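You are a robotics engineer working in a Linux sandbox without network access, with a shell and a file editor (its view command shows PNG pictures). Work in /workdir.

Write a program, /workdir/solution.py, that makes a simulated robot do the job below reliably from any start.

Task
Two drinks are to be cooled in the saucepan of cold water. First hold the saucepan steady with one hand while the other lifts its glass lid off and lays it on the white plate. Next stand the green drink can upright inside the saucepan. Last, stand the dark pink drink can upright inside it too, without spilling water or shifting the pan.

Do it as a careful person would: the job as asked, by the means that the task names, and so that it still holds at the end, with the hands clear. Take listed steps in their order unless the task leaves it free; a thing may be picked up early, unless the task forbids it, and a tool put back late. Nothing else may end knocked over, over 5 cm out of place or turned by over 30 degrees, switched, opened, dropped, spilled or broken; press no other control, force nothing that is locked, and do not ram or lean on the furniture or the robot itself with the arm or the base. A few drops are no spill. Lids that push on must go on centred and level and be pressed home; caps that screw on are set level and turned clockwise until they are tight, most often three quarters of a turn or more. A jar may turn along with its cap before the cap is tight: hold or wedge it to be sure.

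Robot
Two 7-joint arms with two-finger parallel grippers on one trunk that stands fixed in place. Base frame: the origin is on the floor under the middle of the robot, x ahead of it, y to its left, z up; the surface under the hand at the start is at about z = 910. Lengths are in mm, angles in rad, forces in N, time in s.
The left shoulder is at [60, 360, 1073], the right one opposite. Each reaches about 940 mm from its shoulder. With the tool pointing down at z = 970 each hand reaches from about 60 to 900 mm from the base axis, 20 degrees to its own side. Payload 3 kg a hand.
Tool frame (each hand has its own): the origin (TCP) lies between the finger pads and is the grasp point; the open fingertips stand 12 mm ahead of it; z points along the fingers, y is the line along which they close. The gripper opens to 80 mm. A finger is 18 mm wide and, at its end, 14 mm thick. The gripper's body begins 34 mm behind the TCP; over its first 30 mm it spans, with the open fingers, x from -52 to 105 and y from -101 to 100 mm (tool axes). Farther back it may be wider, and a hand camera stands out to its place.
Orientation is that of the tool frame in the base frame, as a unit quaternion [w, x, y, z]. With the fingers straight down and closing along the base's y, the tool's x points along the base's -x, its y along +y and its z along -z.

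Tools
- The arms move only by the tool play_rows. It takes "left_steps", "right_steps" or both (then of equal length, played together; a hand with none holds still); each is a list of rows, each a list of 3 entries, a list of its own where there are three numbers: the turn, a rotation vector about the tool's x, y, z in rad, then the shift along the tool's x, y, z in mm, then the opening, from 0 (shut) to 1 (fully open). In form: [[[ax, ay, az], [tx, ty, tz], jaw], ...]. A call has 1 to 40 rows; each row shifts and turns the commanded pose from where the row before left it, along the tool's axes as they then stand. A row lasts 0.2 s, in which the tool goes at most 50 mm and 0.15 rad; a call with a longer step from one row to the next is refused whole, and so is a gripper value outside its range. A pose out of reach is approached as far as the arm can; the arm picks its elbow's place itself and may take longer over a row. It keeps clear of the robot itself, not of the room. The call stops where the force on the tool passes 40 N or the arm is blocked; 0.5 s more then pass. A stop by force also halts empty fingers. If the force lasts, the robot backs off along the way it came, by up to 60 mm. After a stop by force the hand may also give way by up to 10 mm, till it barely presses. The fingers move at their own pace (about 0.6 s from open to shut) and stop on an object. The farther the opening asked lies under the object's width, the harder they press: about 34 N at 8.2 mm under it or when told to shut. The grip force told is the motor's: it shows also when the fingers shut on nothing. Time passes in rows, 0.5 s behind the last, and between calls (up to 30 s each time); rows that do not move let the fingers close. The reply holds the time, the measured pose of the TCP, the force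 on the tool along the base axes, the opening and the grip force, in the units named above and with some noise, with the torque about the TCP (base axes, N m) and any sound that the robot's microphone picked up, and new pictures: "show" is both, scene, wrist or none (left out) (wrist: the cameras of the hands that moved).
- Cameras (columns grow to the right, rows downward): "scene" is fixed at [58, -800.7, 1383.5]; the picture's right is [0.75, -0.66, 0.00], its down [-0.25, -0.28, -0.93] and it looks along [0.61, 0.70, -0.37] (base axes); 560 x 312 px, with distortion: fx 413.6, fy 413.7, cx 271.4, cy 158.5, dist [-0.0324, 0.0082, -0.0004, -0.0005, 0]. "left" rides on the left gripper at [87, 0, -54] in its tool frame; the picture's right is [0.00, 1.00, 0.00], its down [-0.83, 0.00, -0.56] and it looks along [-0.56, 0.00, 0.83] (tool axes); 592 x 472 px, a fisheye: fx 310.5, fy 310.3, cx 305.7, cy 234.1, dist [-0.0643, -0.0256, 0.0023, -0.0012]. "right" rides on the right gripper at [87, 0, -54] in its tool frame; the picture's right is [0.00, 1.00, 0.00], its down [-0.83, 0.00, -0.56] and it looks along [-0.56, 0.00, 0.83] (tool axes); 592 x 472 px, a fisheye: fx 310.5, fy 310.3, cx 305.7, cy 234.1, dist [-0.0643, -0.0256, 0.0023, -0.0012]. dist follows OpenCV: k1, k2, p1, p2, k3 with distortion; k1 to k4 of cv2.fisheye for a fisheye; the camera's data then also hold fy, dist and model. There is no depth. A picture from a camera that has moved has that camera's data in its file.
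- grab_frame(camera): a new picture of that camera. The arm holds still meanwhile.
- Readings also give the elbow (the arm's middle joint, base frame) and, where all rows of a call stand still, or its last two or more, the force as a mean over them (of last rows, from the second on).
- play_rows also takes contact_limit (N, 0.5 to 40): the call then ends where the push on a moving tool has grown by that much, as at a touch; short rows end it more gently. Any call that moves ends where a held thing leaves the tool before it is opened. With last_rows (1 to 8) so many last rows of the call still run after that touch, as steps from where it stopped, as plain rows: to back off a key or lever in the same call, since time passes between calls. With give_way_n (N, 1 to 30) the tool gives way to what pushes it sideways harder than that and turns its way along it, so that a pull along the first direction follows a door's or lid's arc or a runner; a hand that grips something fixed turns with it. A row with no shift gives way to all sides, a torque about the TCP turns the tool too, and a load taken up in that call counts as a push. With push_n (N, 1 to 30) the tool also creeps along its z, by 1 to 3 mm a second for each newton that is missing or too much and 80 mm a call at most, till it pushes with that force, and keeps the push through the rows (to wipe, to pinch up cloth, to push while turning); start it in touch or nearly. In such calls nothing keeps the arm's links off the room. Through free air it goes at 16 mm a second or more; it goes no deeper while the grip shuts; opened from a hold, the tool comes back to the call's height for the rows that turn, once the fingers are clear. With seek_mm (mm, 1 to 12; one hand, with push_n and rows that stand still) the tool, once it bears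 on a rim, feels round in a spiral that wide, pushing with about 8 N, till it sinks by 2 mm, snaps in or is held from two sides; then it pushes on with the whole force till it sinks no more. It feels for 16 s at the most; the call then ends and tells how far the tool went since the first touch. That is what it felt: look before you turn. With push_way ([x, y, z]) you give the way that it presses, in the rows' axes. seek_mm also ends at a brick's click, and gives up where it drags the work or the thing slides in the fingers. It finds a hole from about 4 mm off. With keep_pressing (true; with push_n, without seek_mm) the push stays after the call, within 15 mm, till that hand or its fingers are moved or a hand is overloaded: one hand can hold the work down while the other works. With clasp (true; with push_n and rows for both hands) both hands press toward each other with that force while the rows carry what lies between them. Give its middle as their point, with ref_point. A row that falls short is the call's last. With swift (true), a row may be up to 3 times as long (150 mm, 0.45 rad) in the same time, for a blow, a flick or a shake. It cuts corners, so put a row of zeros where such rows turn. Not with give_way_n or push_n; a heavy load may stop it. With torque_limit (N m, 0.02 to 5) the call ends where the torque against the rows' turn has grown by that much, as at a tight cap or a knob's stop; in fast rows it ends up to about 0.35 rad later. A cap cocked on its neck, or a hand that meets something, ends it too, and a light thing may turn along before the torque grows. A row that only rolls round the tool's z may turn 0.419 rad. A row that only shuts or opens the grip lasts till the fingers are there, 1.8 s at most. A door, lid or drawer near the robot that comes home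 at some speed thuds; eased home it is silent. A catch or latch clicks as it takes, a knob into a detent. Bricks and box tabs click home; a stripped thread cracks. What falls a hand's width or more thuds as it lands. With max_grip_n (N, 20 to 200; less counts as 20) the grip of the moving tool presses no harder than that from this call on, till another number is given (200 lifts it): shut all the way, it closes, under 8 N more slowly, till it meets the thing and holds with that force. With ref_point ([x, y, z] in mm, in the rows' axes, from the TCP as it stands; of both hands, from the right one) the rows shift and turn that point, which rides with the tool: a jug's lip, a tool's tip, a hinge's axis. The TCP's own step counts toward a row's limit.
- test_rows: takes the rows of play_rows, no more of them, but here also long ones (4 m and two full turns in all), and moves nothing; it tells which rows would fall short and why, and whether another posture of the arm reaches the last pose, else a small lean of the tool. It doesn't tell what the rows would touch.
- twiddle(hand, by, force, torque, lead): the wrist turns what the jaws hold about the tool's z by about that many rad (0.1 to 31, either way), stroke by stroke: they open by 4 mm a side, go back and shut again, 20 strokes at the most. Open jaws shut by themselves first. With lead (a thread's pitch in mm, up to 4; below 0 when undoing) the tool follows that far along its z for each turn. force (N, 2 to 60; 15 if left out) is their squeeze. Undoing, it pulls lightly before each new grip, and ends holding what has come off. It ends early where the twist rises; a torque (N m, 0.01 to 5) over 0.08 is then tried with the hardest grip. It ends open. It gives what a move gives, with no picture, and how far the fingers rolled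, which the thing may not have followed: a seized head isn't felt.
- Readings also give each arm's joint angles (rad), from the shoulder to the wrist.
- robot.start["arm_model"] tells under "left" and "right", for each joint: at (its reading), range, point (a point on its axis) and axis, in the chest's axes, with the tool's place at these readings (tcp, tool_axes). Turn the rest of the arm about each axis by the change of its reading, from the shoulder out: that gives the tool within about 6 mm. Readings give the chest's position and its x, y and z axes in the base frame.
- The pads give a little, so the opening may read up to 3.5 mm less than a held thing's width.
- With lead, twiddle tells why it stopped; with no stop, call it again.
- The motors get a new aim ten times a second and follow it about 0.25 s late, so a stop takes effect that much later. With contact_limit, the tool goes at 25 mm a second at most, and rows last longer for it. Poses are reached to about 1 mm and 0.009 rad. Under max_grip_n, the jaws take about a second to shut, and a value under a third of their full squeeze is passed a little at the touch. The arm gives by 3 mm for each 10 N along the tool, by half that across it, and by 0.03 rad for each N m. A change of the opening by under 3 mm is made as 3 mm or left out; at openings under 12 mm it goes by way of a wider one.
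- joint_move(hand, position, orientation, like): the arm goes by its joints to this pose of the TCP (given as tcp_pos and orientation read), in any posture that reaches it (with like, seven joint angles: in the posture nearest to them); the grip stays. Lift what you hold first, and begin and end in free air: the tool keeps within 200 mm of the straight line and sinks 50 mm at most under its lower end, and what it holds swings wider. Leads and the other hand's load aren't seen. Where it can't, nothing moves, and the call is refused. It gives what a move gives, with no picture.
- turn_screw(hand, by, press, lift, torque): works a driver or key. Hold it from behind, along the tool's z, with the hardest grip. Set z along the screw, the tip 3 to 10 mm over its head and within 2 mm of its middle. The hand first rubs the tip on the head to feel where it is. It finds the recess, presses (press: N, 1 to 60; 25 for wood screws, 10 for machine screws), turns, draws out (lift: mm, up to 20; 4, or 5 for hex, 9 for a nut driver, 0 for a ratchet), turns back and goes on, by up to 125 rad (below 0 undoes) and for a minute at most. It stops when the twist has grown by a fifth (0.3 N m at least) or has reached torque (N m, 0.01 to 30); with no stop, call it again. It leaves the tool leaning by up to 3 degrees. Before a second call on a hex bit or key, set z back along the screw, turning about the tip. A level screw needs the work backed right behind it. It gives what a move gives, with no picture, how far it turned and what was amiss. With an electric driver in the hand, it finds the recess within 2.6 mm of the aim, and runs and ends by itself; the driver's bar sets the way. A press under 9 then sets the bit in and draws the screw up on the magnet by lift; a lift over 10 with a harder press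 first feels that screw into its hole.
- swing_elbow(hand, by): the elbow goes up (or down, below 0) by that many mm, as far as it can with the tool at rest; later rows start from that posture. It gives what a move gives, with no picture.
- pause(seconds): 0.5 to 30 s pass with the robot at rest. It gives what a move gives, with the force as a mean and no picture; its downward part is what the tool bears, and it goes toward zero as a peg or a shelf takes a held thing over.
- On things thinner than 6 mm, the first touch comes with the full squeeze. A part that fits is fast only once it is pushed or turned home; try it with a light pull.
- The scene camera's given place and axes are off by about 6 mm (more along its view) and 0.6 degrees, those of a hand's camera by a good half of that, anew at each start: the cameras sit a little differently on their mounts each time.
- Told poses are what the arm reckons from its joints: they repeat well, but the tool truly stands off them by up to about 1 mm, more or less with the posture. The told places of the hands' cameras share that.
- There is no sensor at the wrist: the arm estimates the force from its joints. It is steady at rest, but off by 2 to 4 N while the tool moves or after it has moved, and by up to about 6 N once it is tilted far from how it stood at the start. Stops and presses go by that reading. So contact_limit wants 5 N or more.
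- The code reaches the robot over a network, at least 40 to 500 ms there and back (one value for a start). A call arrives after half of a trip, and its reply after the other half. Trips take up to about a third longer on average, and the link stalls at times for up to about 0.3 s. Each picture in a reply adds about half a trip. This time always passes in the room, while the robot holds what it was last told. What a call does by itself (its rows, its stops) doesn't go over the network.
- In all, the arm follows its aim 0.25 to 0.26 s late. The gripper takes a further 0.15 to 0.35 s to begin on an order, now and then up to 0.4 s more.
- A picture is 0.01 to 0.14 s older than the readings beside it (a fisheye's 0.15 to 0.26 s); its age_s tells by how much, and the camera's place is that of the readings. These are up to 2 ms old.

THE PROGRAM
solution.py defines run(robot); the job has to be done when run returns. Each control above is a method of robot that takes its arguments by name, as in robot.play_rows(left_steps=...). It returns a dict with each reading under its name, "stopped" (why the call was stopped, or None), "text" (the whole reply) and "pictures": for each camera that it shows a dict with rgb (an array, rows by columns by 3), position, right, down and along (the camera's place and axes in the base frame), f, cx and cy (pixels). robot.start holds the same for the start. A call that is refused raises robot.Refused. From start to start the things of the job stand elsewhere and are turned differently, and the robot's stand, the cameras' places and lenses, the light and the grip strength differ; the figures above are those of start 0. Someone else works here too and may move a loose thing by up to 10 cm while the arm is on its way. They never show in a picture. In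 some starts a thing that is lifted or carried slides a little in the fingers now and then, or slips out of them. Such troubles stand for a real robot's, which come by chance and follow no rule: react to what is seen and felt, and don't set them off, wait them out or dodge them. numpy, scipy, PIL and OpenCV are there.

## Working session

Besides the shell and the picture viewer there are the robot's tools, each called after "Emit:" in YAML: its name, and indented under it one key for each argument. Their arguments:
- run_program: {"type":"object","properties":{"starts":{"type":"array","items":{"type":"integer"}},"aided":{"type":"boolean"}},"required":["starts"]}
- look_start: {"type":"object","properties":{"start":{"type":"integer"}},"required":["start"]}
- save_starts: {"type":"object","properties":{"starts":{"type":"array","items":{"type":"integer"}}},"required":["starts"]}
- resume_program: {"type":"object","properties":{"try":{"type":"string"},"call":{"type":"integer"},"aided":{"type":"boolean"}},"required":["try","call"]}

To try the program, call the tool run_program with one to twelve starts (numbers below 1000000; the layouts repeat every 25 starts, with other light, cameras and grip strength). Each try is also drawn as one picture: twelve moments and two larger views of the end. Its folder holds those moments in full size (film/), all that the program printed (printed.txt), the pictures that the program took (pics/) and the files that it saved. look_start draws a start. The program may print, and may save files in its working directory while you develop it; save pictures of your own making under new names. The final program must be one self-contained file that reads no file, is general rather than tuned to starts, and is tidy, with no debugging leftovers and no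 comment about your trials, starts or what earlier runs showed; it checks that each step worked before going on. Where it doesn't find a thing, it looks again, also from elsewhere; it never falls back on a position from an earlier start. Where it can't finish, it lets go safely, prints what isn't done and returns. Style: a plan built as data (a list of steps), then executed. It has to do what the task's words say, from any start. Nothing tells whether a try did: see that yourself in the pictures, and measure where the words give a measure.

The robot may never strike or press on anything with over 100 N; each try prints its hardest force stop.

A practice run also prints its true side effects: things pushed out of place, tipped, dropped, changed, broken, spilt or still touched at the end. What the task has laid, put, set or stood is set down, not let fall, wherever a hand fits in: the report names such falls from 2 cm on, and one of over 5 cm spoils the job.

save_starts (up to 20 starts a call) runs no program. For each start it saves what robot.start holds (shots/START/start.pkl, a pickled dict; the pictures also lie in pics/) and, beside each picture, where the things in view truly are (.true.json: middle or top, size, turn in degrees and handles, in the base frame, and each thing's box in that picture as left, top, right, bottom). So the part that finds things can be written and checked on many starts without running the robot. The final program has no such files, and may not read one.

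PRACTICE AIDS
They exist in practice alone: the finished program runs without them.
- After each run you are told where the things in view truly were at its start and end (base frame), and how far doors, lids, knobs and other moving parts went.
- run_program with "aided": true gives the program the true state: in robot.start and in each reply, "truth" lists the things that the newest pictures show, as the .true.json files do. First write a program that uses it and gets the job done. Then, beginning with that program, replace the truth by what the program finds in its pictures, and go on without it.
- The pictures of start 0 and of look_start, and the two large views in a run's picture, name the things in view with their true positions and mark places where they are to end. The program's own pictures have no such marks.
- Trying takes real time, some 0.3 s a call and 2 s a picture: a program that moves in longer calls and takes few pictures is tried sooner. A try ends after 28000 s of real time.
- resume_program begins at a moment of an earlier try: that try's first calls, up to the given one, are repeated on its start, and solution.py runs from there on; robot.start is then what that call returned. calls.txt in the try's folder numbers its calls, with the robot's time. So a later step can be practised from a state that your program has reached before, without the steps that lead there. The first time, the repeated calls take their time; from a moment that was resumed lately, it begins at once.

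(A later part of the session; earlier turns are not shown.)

```bash
cd /workdir && cat src/g_job.py
```

```text
# ---------------------------------------------------------------- the job

# The openings between which the fingers have a good grip on a thing.
GRIP_WIDTHS = {"pan": (14, 29), "lid": (36, 43), **dict.fromkeys(CANS, (55, 61)), **dict.fromkeys(TABLETS, (22, 46))}
SQUEEZE = 5.5  # so far under those they press fully, yet don't pinch the rim of a can that has slid


class Job:
    """What the robot can do and check, and what it knows."""

    def __init__(self, robot):
        self.hands = Hands(robot)
        self.arms = {side: Arm(side, robot.start) for side in SIDES}
        self.world = World()
        self.rng = np.random.default_rng(0)
        self.held = {}  # side: name of the thing in that hand
        self.tablets_noted = False
        self.fumbled = False  # something has gone wrong with a thing in hand
        self.disorders = {}  # name of a tablet: how far it was last seen out of place
        self.offsets = {side: camera_offset(View(picture, self.hands.pose(side)))
                        for side, picture in self.hands.pictures().items()}

    # Looking

    def view(self, side):
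        view = View(self.hands.pictures()[side], self.hands.pose(side))
        view.eye += view.tool[1] @ self.offsets[side]
        view.hide_gripper(self.hands.width(side))
        view.hide_balls(self.balls(OTHER[side]), Arm.RADII)
        return view

    def views(self):
        return [self.view(side) for side in SIDES]

    def look(self, load_balls=((), ())):
        """Update the places of all things that no hand holds; returns the names of those in sight."""
        world, views = self.world, self.views()
        for view in views:
            view.hide_balls(*load_balls)
        loose = world.others(*self.held.values())
        sighted = {name for name in loose if not (name == "pan" and world.covered()) and track(world, views, name)}
        if "pan" in loose:
            pan, stayed = world.things["pan"], "lid" in sighted and world.apart("pan", "lid") < 6
            if world.covered():
                pan.foot = at_height(world.things["lid"].foot, COUNTER_Z)
            if (track_handle(pan, views) or stayed) and world.covered():
                sighted.add("pan")
        return sighted

    def sides_near(self, point):
        return sorted(SIDES, key=lambda side: level_distance(self.arms[side].shoulder, point))

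    def beside(self, point, distance):
        return point + distance * heading(self.rng.uniform(-np.pi, np.pi))

    def find(self, *names):
        """Make sure where some things are, if need be by looking from other places."""
        sighted = self.look()
        for name in names:
            last = self.world.things[name].foot
            for side, spread in zip(self.sides_near(last) * 2, (0, 0, 150, 150)):
                if name not in sighted:
                    self.watch(side, self.beside(last, spread))
                    sighted |= self.look()
                if name not in sighted and seek(self.world, self.views(), name):
                    sighted |= self.look()
            if name not in sighted:
                raise Trouble(f"the {name} is not to be found")

    def sight_tablets(self, expected):
        """The tablets, seen also from over those that are expected or, if none is, from behind the pan."""
        places = [tablet.foot for tablet in expected] or [self.world.things["pan"].foot + 220 * self.world.inward]
        views, middle = self.views(), np.median(places, 0)
        self.watch(self.sides_near(middle)[0], self.beside(middle, 50))
        return find_tablets(self.world, views + self.views())

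    def load_foot(self, motion):
        """Where the foot of a carried thing is, if it has not slid in the fingers."""
        (position, axes), (grasp, grasp_axes) = self.hands.pose(motion.side), motion.poses["grasp"]
        return position + axes @ grasp_axes.T @ (motion.origin.foot - grasp)

    def load_picture(self, motion):
        return unrolled(self.view(motion.side), motion.name, self.load_foot(motion))

    # Moving

    def balls(self, side):
        return self.arms[side].balls(self.hands.posture(side))

    def foresee(self, side, poses, name=None):
        """Make sure that an arm can pass through poses, touching nothing but the named thing."""
        arm = self.arms[side]
        legs = [(position[None], axes[None]) for position, axes in [self.hands.pose(side), *poses]]
        postures, reached = arm.follow(self.hands.posture(side)[None], legs, 6)
        balls = arm.balls(postures[0])
        gaps = np.minimum(self.world.arm_gap(balls, but=name),
                          ball_gap(balls, Arm.RADII, self.balls(OTHER[side]), Arm.RADII) - MIN_ARM_GAP / 2)
        if not (reached[0] and passable(gaps, 0)):
            raise Trouble(f"the way planned for the {side} arm is not free")

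    def travel(self, side, goal):
        """Bring an arm through free air to a posture, in pieces that leave no doubt of the way."""
        arm, hands = self.arms[side], self.hands
        route = plan_route(self.world, arm, hands.posture(side), goal, self.balls(OTHER[side]), self.rng)
        for start, end in zip(route, route[1:]):
            for posture in np.linspace(start, end, 2 + int(np.abs(end - start)[:6].max() / 0.9))[1:]:
                if not hands.swing(side, arm.pose(posture), posture):
                    poses = [arm.pose(step) for step in np.linspace(hands.posture(side), posture, 5)[1:]]
                    self.foresee(side, poses)
                    hands.go(side, poses)

    def watch(self, side, point, other_track=()):
        """Put a hand where its camera sees a point, clear of the other arm and its coming track."""
        other = np.vstack([self.arms[OTHER[side]].balls(posture)
                           for posture in [self.hands.posture(OTHER[side]), *other_track]])
        self.travel(side, plan_lookout(self.world, self.arms[side], self.hands.posture(side), point, other, self.rng))

    def draw_in(self, side):
        """Take a hand up and toward its shoulder, where there is room whatever stands ahead."""
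        (position, axes), shoulder = self.hands.pose(side), self.arms[side].shoulder
        reach = max(350, level_distance(position, shoulder) - 110)
        spot = at_height(shoulder + reach * heading(bearing(position - shoulder)), COUNTER_Z + 400)
        self.hands.go(side, [(spot, turned(UP, self.rng.uniform(-0.3, 0.3)) @ axes)])

    def stand_back(self):
        """Bring each arm to its own side, where it can; one may first have to make way for the other."""
        for side in SIDES + SIDES[:1]:
            with suppress(Trouble):
                self.watch(side, self.arms[side].shoulder + 430 * heading(0))

    # Handling

    def aim(self, motion, leeway):
        """Look again and shift a motion's grasp onto its thing, by no more than a leeway."""
        thing, origin, grasp = self.world.things[motion.name], motion.origin, motion.poses["grasp"][0]
        if motion.name not in self.look():
            thing.lost = motion.name in LOADS
            raise Trouble(f"the {motion.name} is not where it was")
        shift = thing.foot + turned(UP, thing.yaw - origin.yaw) @ (grasp - origin.foot) - grasp
        if np.linalg.norm(shift) > leeway:
            raise Trouble(f"the {motion.name} has moved")
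        motion.shift(TAKE + (CARRY + LEAVE if thing.fallen else CARRY[:2]), shift)
        motion.origin = replace(thing)

    def aim_at_place(self, motion):
        """Shift a transfer's end to where its thing now belongs; returns by how much."""
        places = self.world.places_for(motion.name)
        shift = places[motion.choice % len(places)] - motion.place
        motion.shift(("above",) + LEAVE, shift)
        motion.place = motion.place + shift
        return np.linalg.norm(shift)

    def close_in(self, motion, waypoint, leeway, **options):
        self.aim(motion, leeway)
        self.foresee(motion.side, motion.through(waypoint, "grasp", *CARRY, *LEAVE), motion.name)
        self.hands.go(motion.side, motion.through(waypoint), **options)

    def reach(self, motion):
        """Go to a thing, looking at it again at each stage."""
        self.travel(motion.side, motion.entry)
        self.close_in(motion, "near", leeway=25, speed=140)
        self.close_in(motion, "grasp", leeway=15, speed=25, contact_limit=9)
        if motion.name in CANS and not motion.origin.fallen:
            self.close_in(motion, "grasp", leeway=7, speed=25)

    def take(self, motion):
        side, name = motion.side, motion.name
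        self.reach(motion)
        self.hands.grip(side, GRIP_WIDTHS[name][0] - SQUEEZE, max_grip_n=45 if name in ("lid", *CANS) else 20)
        self.held[side] = name
        self.world.things[name].lost = name in LOADS
        self.check_grip(motion)

    def check_grip(self, motion):
        least, most = GRIP_WIDTHS[motion.name]
        if not least < self.hands.width(motion.side) < most:
            raise Trouble(f"the grip on the {motion.name} is not sound")

    def carry(self, motion):
        """Carry a gripped thing to its place and let go; on trouble, set it back where it stood."""
        hands, side, name = self.hands, motion.side, motion.name
        gripped, passed, slide = self.load_picture(motion), [], 0
        try:
            self.aim_at_place(motion)
            feet = carried_path(motion.poses) + motion.origin.foot - motion.poses["grasp"][0]
            if not passable(self.world.load_gap(name, feet), 0):
                raise Trouble(f"something stands in the way of the {name}")
            hands.go(side, motion.through("raised"), 25)
            slide = slide_between(gripped, self.load_picture(motion))
            self.check_grip(motion)
            if slide > 8:
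                raise Trouble(f"the {name} has slid in the fingers")
            passed += motion.through("raised")
            hands.go(side, motion.through("aloft"), 90)
            self.check_grip(motion)
            passed += motion.through("aloft", "via")
            hands.go(side, motion.through("via", "above"), 130)
            passed += motion.through("above")
            slide = max(slide, slide_between(gripped, self.load_picture(motion)))
            self.line_up(motion, slide)
            passed += motion.through("above")
            hands.lower(side, lifted(motion.poses["down"], slide))
        except Trouble:
            if hands.loaded(side):
                hands.move(side, passed[::-1], 90)
                hands.lower(side, lifted(motion.poses["grasp"], slide))
            raise
        self.world.things[name] = Thing(motion.place)
        self.release(side, motion.through("off", "away"))

    def set_right(self, motion):
        """Take a fallen can or a stray tablet, move it close over the counter, and let go."""
        self.take(motion)
        self.hands.go(motion.side, motion.through(*CARRY), 40)
        self.hands.lower(motion.side, motion.poses["down"])
        self.world.things[motion.name].foot = motion.place
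        self.release(motion.side, motion.through("off", "away"))

    def roll(self, motion):
        """Roll a fallen can nearer under the fingertips."""
        self.reach(motion)
        self.world.things[motion.name] = replace(motion.origin, foot=motion.place, lost=True)
        self.hands.go(motion.side, motion.through(*CARRY, "down"), 15)
        self.hands.go(motion.side, motion.through("off", "away"), 70)

    def line_up(self, motion, slide):
        """Look at a carried thing's place once more, and bring the thing right over it."""
        side, name = motion.side, motion.name
        sighted = self.look(balls_of(name, self.load_foot(motion) - slide * UP))
        target = "pan" if name in CANS else "plate"
        if target not in sighted:
            raise Trouble(f"the {target} is not where it was")
        hop = 35 * (self.aim_at_place(motion) > 10 and name in CANS)
        way = [lifted(self.hands.pose(side), hop), lifted(motion.poses["above"], hop), motion.poses["above"]]
        self.foresee(side, way + motion.through(*LEAVE), name)
        self.hands.go(side, way, 90)

    def release(self, side, way):
        self.hands.grip(side, JAW_SPAN)
        self.held.pop(side, None)
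        self.hands.move(side, way, 70)

    def let_go(self):
        """Open both hands and bring them up into free air."""
        self.fumbled |= any(name in LOADS for name in self.held.values())
        for side in sorted(SIDES, key=lambda side: -self.hands.pose(side)[0][2]):
            way = ()
            if not in_free_air(self.world, self.balls(side)):
                way = plan_retreat(self.world, self.arms[side], self.hands.posture(side),
                                   self.balls(OTHER[side]), self.rng)
            self.release(side, way)

    # The steps and their checks

    def survey(self):
        """Look for what is still unknown, from where the hands are and from new places."""
        world, views = self.world, self.views()
        if world.edge is None:
            for side in SIDES:
                self.draw_in(side)
        elif "lid" in world.things and "pan" not in world.things:
            point = self.beside(world.things["lid"].foot - 120 * heading(0), 70)  # the cameras see little behind them
            self.watch(self.sides_near(point)[0], point)
        else:
            for side in SIDES:
                abreast = 0.7 * self.arms[side].shoulder
                self.watch(side, self.beside(abreast + (250 - world.depth(abreast)) * world.inward, 180))
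        views += self.views()
        for name in ("lid", "plate", *CANS):
            if name not in world.things:
                seek(world, views, name)
        if "lid" in world.things:
            pan = Thing(at_height(world.things["lid"].foot, COUNTER_Z))
            if track_handle(pan, views):
                world.things["pan"] = pan
        if len(world.things) > 2:
            find_counter(world, views)

    def knows_all(self):
        return {"pan", "plate", *CANS} <= set(self.world.things) and self.world.edge is not None

    def note_tablets(self):
        """Note how the tablets lie; the first sight of them has to do if no hand can get a better one."""
        self.world.homes = dict(zip(TABLETS, find_tablets(self.world, self.views())))
        self.tablets_noted = True
        self.world.homes = dict(zip(TABLETS, self.sight_tablets(self.world.homes.values())))

    def knows_tablets(self):
        return self.tablets_noted

    def uncover(self):
        """Lay the lid on the plate, with the other hand on the pan's handle if the lid is still on."""
        things = self.world.things
        if not self.world.covered():
            self.move("lid")
            return
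        self.find("pan", "plate")
        hold, transfer = plan_uncovering(self.world, self.arms, self.rng)
        self.watch(transfer.side, things["pan"].foot, hold.track)
        self.take(hold)
        self.take(transfer)
        self.check_grip(hold)
        self.carry(transfer)
        self.watch(transfer.side, things["plate"].foot, hold.track)
        self.release(hold.side, hold.through("near", "hover"))

    def lid_on_plate(self):
        self.find("lid")
        return self.world.lid_on_plate()

    def move(self, name):
        """Take a thing to where it belongs, or first right it if it has fallen; the other hand looks on."""
        if self.world.things[name].fallen:
            self.world.tablets = find_tablets(self.world, self.views())
        motion = plan_move(self.world, self.arms, name, self.rng)
        if motion is None:
            self.world.things[name].lost = True
            raise Trouble(f"neither hand has a way to move the {name}")
        self.watch(OTHER[motion.side], motion.place, motion.track)
        if motion.rolls:
            self.roll(motion)
        elif motion.origin.fallen or name in TABLETS:
            self.set_right(motion)
        else:
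            self.take(motion)
            self.carry(motion)

    def stands_in_pan(self, name):
        """Whether a can stands upright in the pan and leaves room for the other one."""
        self.find(name, "pan")
        return self.world.in_pan(name) and (self.world.in_pan(MATE[name]) or self.world.apart(name, "pan") > 20)

    def tidy(self):
        """Lay back a stray tablet whose place is free or, to make room, one that is only a little off."""
        free = [name for name in self.disorders if self.world.load_gap(name, self.world.homes[name].foot) > 0]
        strays, nudged = ([name for name in free if self.disorders[name] > least] for least in (1, 0.45))
        ready = strays or nudged
        if not ready:
            raise Trouble("a tablet is out of sight, or its place is taken")
        self.move(ready[self.rng.integers(len(ready))])

    def tablets_in_place(self):
        """Whether the tablets lie as at first; only a thing that got out of hand can have knocked them."""
        world = self.world
        if not (self.fumbled and world.homes):
            return True
        names = world.name_tablets(self.sight_tablets(world.homes.values()))
        self.disorders = {name: disorder(world.things[name], world.homes[name]) for name in names}
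        return len(names) == len(world.homes) and max(self.disorders.values()) <= 1

    def clear_hands(self):
        for side, name in zip(SIDES, sorted(("plate", "pan"), key=lambda name: -self.world.things[name].foot[1])):
            self.watch(side, self.world.things[name].foot)

    def hands_clear(self):
        return all(headroom(self.world, self.balls(side)) > 0 and self.hands.pose(side)[0][2] > FREE_Z + 150
                   for side in SIDES)


@dataclass
class Step:
    words: str
    act: Callable
    check: Callable
    things: tuple = ()


PLAN = [
    Step("find the pan, the plate and the cans", Job.survey, Job.knows_all),
    Step("note how the tablets lie", Job.note_tablets, Job.knows_tablets),
    Step("hold the pan and lay its lid on the plate", Job.uncover, Job.lid_on_plate),
    Step("stand the green can in the pan", Job.move, Job.stands_in_pan, ("green can",)),
    Step("stand the pink can in the pan", Job.move, Job.stands_in_pan, ("pink can",)),
    Step("lay back any tablet that was knocked", Job.tidy, Job.tablets_in_place),
    Step("take the hands clear", Job.clear_hands, Job.hands_clear),
]
ATTEMPTS = 12


def perform(job, step):
    """Work at a step until its check holds; returns whether it does."""
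    for attempt in range(ATTEMPTS + 1):
        try:
            if step.check(job, *step.things):
                return True
            if attempt < ATTEMPTS:
                step.act(job, *step.things)
        except Trouble as trouble:
            print(f"Trying to {step.words}: {trouble}.")
            if job.knows_all():
                job.let_go()
                if attempt:
                    job.stand_back()
    return False


def run(robot):
    """Execute the plan, then go through it once more to see that all of it still holds."""
    job = Job(robot)
    for _ in range(2):
        for index, step in enumerate(PLAN):
            if not perform(job, step):
                print("Not done: " + "; ".join(rest.words for rest in PLAN[index:]) + ".")
                return
    print("Done: the lid lies on the plate and both cans stand in the pan.")
```

```bash
cd /workdir && cat src/a_head.py src/b_arm.py src/c_world.py
```

```text
"""Cool two drink cans in a saucepan of water.

One hand holds the pan by its handle while the other lays the lid on the plate;
then the green and the pink can are stood in the pan. What slips is picked up
again, and a tablet that it knocks is laid back. Things are found by fitting
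their outlines to the camera pictures, and moves are chosen among sampled
grasps with a model of both arms. Units: mm, rad, N, s; base frame.
"""
from contextlib import suppress
from copy import copy
from dataclasses import dataclass, replace
from itertools import product
from types import SimpleNamespace
from typing import Callable, NamedTuple

import cv2
import numpy as np
from scipy.optimize import linear_sum_assignment
from scipy.spatial.transform import Rotation

SIDES = ("left", "right")
OTHER = {"left": "right", "right": "left"}
CANS = ("green can", "pink can")
MATE = dict(zip(CANS, CANS[::-1]))
TABLETS = tuple(f"tablet no. {number}" for number in range(1, 10))  # for the dishwasher; they are to stay put
UP = np.array([0.0, 0.0, 1.0])

# The counter; depths count from its front edge.
COUNTER_Z = 910.0
WALL_DEPTH = 622.0
SILL_DEPTH, SILL_Z = 555.0, 1142.0
FREE_Z = 1065.0  # nothing that stands on the counter reaches this high
# The cameras look ahead and down, so the arms keep to an aisle at right angles to the counter.
# Its half-width is less from the height on at which furniture may hang.
AISLE, UPPER_AISLE, UPPER_Z = 780.0, 600.0, 1560.0

# The things; heights count from a thing's foot.
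PAN_RADIUS, PAN_INSIDE, PAN_HEIGHT, PAN_FLOOR = 89.0, 83.0, 91.0, 5.0
HANDLE_END, HANDLE_HEIGHT = 255.0, 83.0
LID_RADIUS, LID_SEAT, LID_ON_PLATE = 90.0, 86.0, 12.0
KNOB_RADIUS, KNOB_TOP = 20.0, 58.0
PLATE_RADIUS, PLATE_HEIGHT = 99.0, 20.0
CAN_RADIUS, CAN_HEIGHT = 29.0, 134.0
TABLET_LENGTH, TABLET_WIDTH, TABLET_HEIGHT, TABLET_RADIUS = 36.0, 26.0, 15.0, 21.0
SLOT_OFFSET = 37.0  # from the pan's axis to the axis of a can in it

JAW_SPAN = 80.0
FINGER_WIDTH, FINGER_TIP = 18.0, 12.0  # the fingers end so far ahead of the TCP


class Trouble(Exception):
    """A step did not go as planned."""


# ---------------------------------------------------------------- geometry

def heading(angle):
    """Level unit vectors at the given angles from the base's x."""
    angle = np.asarray(angle, float)
    return np.stack([np.cos(angle), np.sin(angle), np.zeros_like(angle)], -1)


def bearing(vector):
    return np.arctan2(vector[..., 1], vector[..., 0])


def level_distance(a, b):
    return np.hypot(a[..., 0] - b[..., 0], a[..., 1] - b[..., 1])


def at_height(point, z):
    return point + (np.asarray(z) - point[..., 2])[..., None] * UP


def unit(vectors):
    return vectors / (np.linalg.norm(vectors, axis=-1, keepdims=True) + 1e-9)


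def lattice(*spans):
    """All combinations of the given coordinates, as rows."""
    return np.stack(np.meshgrid(*spans, indexing="ij"), -1).reshape(-1, len(spans)).astype(float)


def handle_height(reach):
    """The height of the handle's middle at a distance from the pan's axis."""
    return HANDLE_HEIGHT + 0.16 * np.maximum(0, reach - 190)


def turned(axis, angle):
    """Rotation matrices about an axis."""
    return Rotation.from_rotvec(np.asarray(angle, float)[..., None] * axis).as_matrix()


def turn_between(start, end):
    """Rotation vectors, in base axes, that take one set of axes to another."""
    m = end @ np.swapaxes(start, -1, -2)
    skew = np.stack([m[..., 2, 1] - m[..., 1, 2], m[..., 0, 2] - m[..., 2, 0],
                     m[..., 1, 0] - m[..., 0, 1]], -1) / 2
    sine = np.linalg.norm(skew, axis=-1) + 1e-12
    angle = np.arctan2(sine, (np.trace(m, axis1=-2, axis2=-1) - 1) / 2)
    return skew * (angle / sine)[..., None]


def tool_axes(azimuth, lean=0.0, roll=0.0):
    """Axes of a tool that points down, leant toward an azimuth and rolled about its z."""
    down = np.diag([-1.0, 1.0, -1.0])
    return turned(UP, azimuth) @ turned([0, -1, 0], lean) @ down @ turned(UP, roll)


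def can_axes(yaw, rise=0.0):
    """Axes of a can that lies with its top toward a yaw, or is tipped up from there."""
    return turned(UP, yaw) @ turned([0, 1, 0], np.pi / 2 - rise)


def lifted(pose, height):
    return pose[0] + height * UP, pose[1]


def between(start, end, share):
    """The pose (position, axes) at a share of the straight way from one pose to another."""
    turn = Rotation.from_rotvec(share * turn_between(start[1], end[1])).as_matrix()
    return start[0] + share * (end[0] - start[0]), turn @ start[1]


# ---------------------------------------------------------------- the arms

class Arm:
    """Kinematics and bulk of one arm. Postures come in batches of shape (n, 7)."""

    # Modified Denavit-Hartenberg rows: length, offset, twist in quarter turns.
    LINKS = ((0, 0, 0), (0, 0, -1), (0, 316, 1), (82.5, 0, 1), (-82.5, 384, -1), (0, 0, 1), (88, 0, 1))
    TOOL_LENGTH = 207.0
    WRIST_REACH = 717.0
    STRAIGHT_ELBOW = 0.47
    # Balls that enclose the right arm: link (7 is the tool), x, y, z, radius. The last four are fingers.
    BALLS = np.array(
        [(1, 0, 0, -72, 72), (1, 0, 0, 72, 72), (1, 0, -80, 35, 70),
         (1, 0, -160, 0, 60), (2, 0, 0, -95, 60), (2, 45, 30, -40, 58), (2, 82, 55, 0, 58),
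         (3, 0, 0, 55, 58), (3, -50, 45, 30, 58), (3, -82, 105, 0, 60), (4, 0, 0, -225, 58),
         (4, 0, 40, -180, 48), (4, 0, 78, -125, 34), (4, 0, 90, -65, 36), (4, 0, 80, 0, 52),
         (4, 0, 5, 0, 56), (5, 45, 5, 0, 52), (5, 88, 35, 0, 50), (5, 88, -15, 0, 48),
         (7, 0, 0, -137, 47), (7, 0, 62, -123, 30), (7, 0, -62, -123, 30),
         (7, 92, 0, -62, 20), (7, 60, 0, -78, 14), (7, -35, 0, -58, 24)]
        + [(7, 0, y, -58 + abs(y) / 20, 26) for y in range(-81, 82, 27)]
        + [(7, 0, y, -82, 32) for y in range(-78, 79, 39)]
        + [(7, 0, s * y, z, r) for s in (-1, 1) for y, z, r in ((48, 3, 10), (56, -20, 12))], float)
    LINK, RADII = BALLS[:, 0].astype(int), BALLS[:, 4]
    BODY = np.arange(len(BALLS)) < len(BALLS) - 4

    def __init__(self, side, start):
        model = start["arm_model"][side]
        self.side = side
        self.shoulder = np.add(start["chest position"], model["point"][0])
        self.low, self.high = np.array(model["range"], float).T
        self.low[3] = self.STRAIGHT_ELBOW
        self.mirror = np.sign(model["axis"][0][2])  # the left arm is the mirror image of the right one
        self.signs = np.array([self.mirror, 1, self.mirror, -1, self.mirror, -1, self.mirror])
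        self.ball_places = self.BALLS[:, 1:4].copy()
        for link, place in zip(self.LINK, self.ball_places):
            place[2 if link in (1, 3, 5) else 1] *= self.mirror

    def frames(self, postures):
        """Origins (n, 8, 3) and axes (n, 8, 3, 3) of the seven links and the tool."""
        angles = postures * self.signs + [0, 0, 0, 0, 0, np.pi, 0]
        cos, sin = np.cos(angles).T[..., None], np.sin(angles).T[..., None]
        x, y, z = (np.tile(axis, (len(angles), 1)) for axis in np.eye(3))
        origin, origins, axes = self.shoulder, [], []
        for (length, offset, twist), c, s in zip(self.LINKS, cos, sin):
            if twist:
                y, z = twist * z, -twist * y
            origin = origin + length * x + offset * z
            x, y = c * x + s * y, c * y - s * x
            origins.append(origin)
            axes.append(np.stack([x, y, z], -1))
        origins.append(origin + self.TOOL_LENGTH * z)
        axes.append(np.stack([-x, -y, z], -1))
        return np.stack(origins, 1), np.stack(axes, 1)

    def pose(self, posture):
        origins, axes = self.frames(posture[None])
        return origins[0, 7], axes[0, 7]

    def balls(self, postures):
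        """Centres of the enclosing balls, for postures of any leading shape."""
        origins, axes = self.frames(postures.reshape(-1, 7))
        centres = origins[:, self.LINK] + np.einsum("nbij,bj->nbi", axes[:, self.LINK], self.ball_places)
        return centres.reshape(postures.shape[:-1] + self.ball_places.shape).astype(np.float32)

    def may_reach(self, pose):
        """A quick test of poses against the arm's length alone."""
        offset = pose[0] - self.TOOL_LENGTH * pose[1][..., 2] - self.shoulder
        axial = (offset * pose[1][..., 2]).sum(-1)
        radial = np.sqrt(np.maximum((offset ** 2).sum(-1) - axial ** 2, 0))
        return np.hypot(axial, radial - self.LINKS[6][0]) < self.WRIST_REACH

    def solve(self, postures, pose, rounds):
        """Go to poses by the least joint motion, as the robot does: (postures, reached)."""
        for done in range(rounds + 1):
            origins, axes = self.frames(postures)
            error = np.hstack([(pose[0] - origins[:, 7]) / 1000, turn_between(axes[:, 7], pose[1])])
            if done == rounds:
                break
            spin = axes[:, :7, :, 2] * self.signs[:, None]
            columns = np.concatenate([np.cross(spin, origins[:, 7:] - origins[:, :7]) / 1000, spin], 2)
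            gram = np.swapaxes(columns, 1, 2) @ columns + 2e-5 * np.eye(6)
            step = (columns @ np.linalg.solve(gram, error[..., None]))[..., 0]
            step /= np.maximum(1, np.abs(step).max(1, keepdims=True) / 0.4)
            postures = np.clip(postures + step, self.low + 0.08, self.high - 0.08)
        return postures, np.linalg.norm(error, axis=1) < 1e-3

    def follow(self, postures, poses, steps=4):
        """Postures (n, m, 7) along straight legs through poses, and whether all were reached."""
        track, fine = [postures], np.ones(len(postures), bool)
        for start, end in zip(poses, poses[1:]):
            for step in range(1, steps + 1):
                postures, reached = self.solve(postures, between(start, end, step / steps), 4)
                fine &= reached
                track.append(postures)
        return np.stack(track, 1), fine

    def postures_at(self, pose, rng):
        """One posture, with a random place of the elbow, for each of many poses."""
        count = len(pose[0])
        direction = bearing(pose[0] - self.shoulder)
        seeds = np.tile([0.0, 0.4, 0.0, 1.6, 0.0, 1.1, 0.0], (count, 1))
        seeds[:, 2] = rng.normal(0, 0.85, count)
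        seeds[:, 0] = self.mirror * direction - 0.8 * seeds[:, 2]
        roll = self.mirror * (direction + np.pi / 2 - bearing(pose[1][:, :, 1]))
        middle = (self.low[6] + self.high[6]) / 2
        seeds[:, 6] = (roll - middle + np.pi) % (2 * np.pi) - np.pi + middle
        return self.solve(seeds, pose, 20)

    def strain(self, track):
        """A cost for tracks that come near joint limits or wind the joints a long way."""
        room = np.minimum(track - self.low, self.high - track).min((1, 2))
        travel = np.abs(np.diff(track, axis=1)).max(2).sum(1)
        return 6 * np.maximum(0, 0.35 - room) + 0.15 * travel


def ball_gap(centres, radii, others, other_radii):
    """The least gap from each set of balls (..., b, 3) to one other set (c, 3)."""
    squares = (centres ** 2).sum(-1)[..., None] + (others ** 2).sum(-1) - 2 * centres @ others.T
    return (np.sqrt(np.maximum(squares, 0)) - np.float32(radii[:, None] + other_radii)).min((-1, -2))


# ---------------------------------------------------------------- what is known of the room

# The bulk of a carried thing: radius, height, and how far it may slide down in the fingers.
LOADS = {"lid": (LID_RADIUS, 30, 12), **dict.fromkeys(CANS, (CAN_RADIUS, CAN_HEIGHT, 24)),
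         **dict.fromkeys(TABLETS, (TABLET_RADIUS, TABLET_HEIGHT, 0))}


@dataclass
class Thing:
    foot: np.ndarray  # the middle of its underside
    yaw: float = 0.0  # where the pan's handle, a fallen can's top or a tablet's end points
    fallen: bool = False  # a can that lies on its side
    lost: bool = False  # it may have come to lie anyhow since it was last seen
    blur: float = np.inf  # of the best look at it in this place


def turn_home(tablet, home):
    """The least turn that lays a tablet as it lay at home."""
    return (home.yaw - tablet.yaw + np.pi / 2) % np.pi - np.pi / 2


def disorder(tablet, home):
    """How far a tablet is shifted or turned; over 1, it is out of place."""
    return np.hypot(level_distance(tablet.foot, home.foot) / 35, turn_home(tablet, home) / 0.35)


def drums_of(name, thing):
    """Upright cylinders (x, y, radius, bottom, top, radius of the hollow) that enclose a thing."""
    if name == "pan":
        parts = [(0, PAN_RADIUS, 0, PAN_HEIGHT)]
        parts += [(reach, 13, HANDLE_HEIGHT - 7, handle_height(reach) + 7) for reach in np.arange(105, HANDLE_END, 20)]
    elif name == "lid":
        parts = [(0, LID_RADIUS, 0, 15), (0, 62, 0, 30), (0, KNOB_RADIUS, 0, KNOB_TOP)]
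    elif name == "plate":
        parts = [(0, PLATE_RADIUS, 0, PLATE_HEIGHT)]
    elif name in TABLETS:
        parts = [(0, TABLET_RADIUS, 0, TABLET_HEIGHT)]
    elif thing.fallen:
        parts = [(reach, CAN_RADIUS, 0, 2 * CAN_RADIUS - 4 * (abs(reach) > 30)) for reach in (-38, -28, 0, 28, 38)]
    else:
        parts = [(0, CAN_RADIUS, 0, CAN_HEIGHT - 10), (0, CAN_RADIUS - 4, 0, CAN_HEIGHT)]
    z = thing.foot[2]
    return [(*(thing.foot + reach * heading(thing.yaw))[:2], radius, z + bottom, z + top,
             PAN_INSIDE if (name, reach) == ("pan", 0) else -np.inf) for reach, radius, bottom, top in parts]


def balls_of(name, feet):
    """Centres and radii of balls that cover a can, or the lid's rim, at each of some places."""
    if name == "lid":
        offsets, radius = 86 * heading(np.arange(40) * np.pi / 20) + 9 * UP, 11.0
    else:
        offsets, radius = np.linspace(15 * UP, (CAN_HEIGHT - 18) * UP, 7), CAN_RADIUS + 4
    centres = np.float32(np.reshape(feet, (-1, 1, 3)) + offsets).reshape(-1, 3)
    return centres, np.full(len(centres), radius)


def box_gap(across, above):
    """Signed distance to a solid, from the signed distances to two faces at right angles."""
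    return np.hypot(np.maximum(across, 0), np.maximum(above, 0)) + np.minimum(np.maximum(across, above), 0)


class World:
    """The counter's front edge and the things on the counter, as last seen."""

    def __init__(self):
        self.things = {}
        self.homes = {}  # the tablets as they lay at first; they join the things once they are checked on
        self.tablets = []  # those in sight of late, not told apart
        self.inward = None  # level unit vector from the front edge toward the wall
        self.edge = None  # the front edge's distance from the base's origin

    def depth(self, points):
        return points @ self.inward - self.edge

    def inland(self, points):
        """How far points lie from the front edge or the wall, whichever is nearer."""
        return np.minimum(self.depth(points), WALL_DEPTH - self.depth(points))

    def along(self, points):
        return points @ np.cross(UP, self.inward)

    def sideways(self, points):
        """How far points lie along the counter beyond the outermost of the things."""
        spread = [self.along(thing.foot) for thing in self.things.values()]
        return np.maximum(self.along(points) - max(spread), min(spread) - self.along(points))

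    def room_gaps(self, balls):
        """An arm's gaps to the counter, the wall, the sill and each space that has not been surveyed."""
        depth, aside, z = self.depth(balls), np.abs(self.along(balls)), balls[..., 2]
        gaps = [z - COUNTER_Z + 4 * ~Arm.BODY, WALL_DEPTH - depth, box_gap(SILL_DEPTH - depth, SILL_Z - z),
                box_gap(300 - depth, 270 - self.sideways(balls)),
                AISLE - aside, box_gap(UPPER_AISLE - aside, UPPER_Z - z)]
        return [(gap - Arm.RADII - 10 * Arm.BODY).min(-1) for gap in gaps]

    def thing_gap(self, names, centres, radius=0.0, half_height=0.0):
        """Gap from points, or from upright cylinders round them, to the named things."""
        gap = np.full(centres.shape[:-1], 1e3, np.float32)
        for name in names:
            for x, y, size, bottom, top, hollow in np.float32(drums_of(name, self.things[name])):
                distance = np.hypot(centres[..., 0] - x, centres[..., 1] - y)
                across = np.maximum(distance - size, hollow - distance) - radius
                above = np.maximum(centres[..., 2] - top, bottom - centres[..., 2]) - half_height
                gap = np.minimum(gap, box_gap(across, above))
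        return gap

    def others(self, *names):
        return [name for name in self.things if name not in names]

    def arm_gap(self, balls, but=None):
        """The least gap from an arm to the room and to all things but one, for each posture."""
        to_things = (self.thing_gap(self.others(but), balls) - Arm.RADII).min(-1)
        return np.minimum.reduce([to_things, *self.room_gaps(balls)])

    def load_gap(self, name, feet, berth=0.0):
        """Gap from a carried thing, widened by a berth, to the wall and the other things."""
        radius, height, sag = LOADS[name]
        gap = self.thing_gap(self.others(name), feet + (height - sag) / 2 * UP, radius + berth, (height + sag) / 2)
        return np.minimum(gap, WALL_DEPTH - radius - self.depth(feet))

    def supposing(self, name, thing):
        """A copy of this world in which one thing is elsewhere."""
        world = copy(self)
        world.things = {**self.things, name: thing}
        return world

    def apart(self, name, other):
        return level_distance(self.things[name].foot, self.things[other].foot)

    def covered(self):
        return self.things["lid"].foot[2] > COUNTER_Z + LID_SEAT / 2

    def lid_on_plate(self):
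        return self.apart("lid", "plate") < 25

    def in_pan(self, name):
        return self.apart(name, "pan") < PAN_INSIDE - 15

    def name_tablets(self, tablets):
        """Take in sighted tablets, supposing that as few as may be have moved; returns their names."""
        names, homes = zip(*self.homes.items())
        shifts = [[level_distance(tablet.foot, home.foot) for tablet in tablets] for home in homes]
        named = {names[row]: tablets[column] for row, column in zip(*linear_sum_assignment(np.sqrt(shifts)))}
        self.things.update(named)
        return list(named)

    def places_for(self, name):
        """Where a thing may go: a tablet home, the lid on the plate, a can in the pan across from the other."""
        if name in TABLETS:
            return np.array([self.homes[name].foot])
        if name == "lid":
            return np.array([self.things["plate"].foot + LID_ON_PLATE * UP])
        floor, mate = self.things["pan"].foot + PAN_FLOOR * UP, MATE[name]
        if not self.in_pan(mate):
            return floor + SLOT_OFFSET * heading(np.arange(12) * np.pi / 6)
        offset = (PAN_INSIDE + CAN_RADIUS - self.apart(mate, "pan")) / 2
        return floor + offset * heading([bearing(floor - self.things[mate].foot)])
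```

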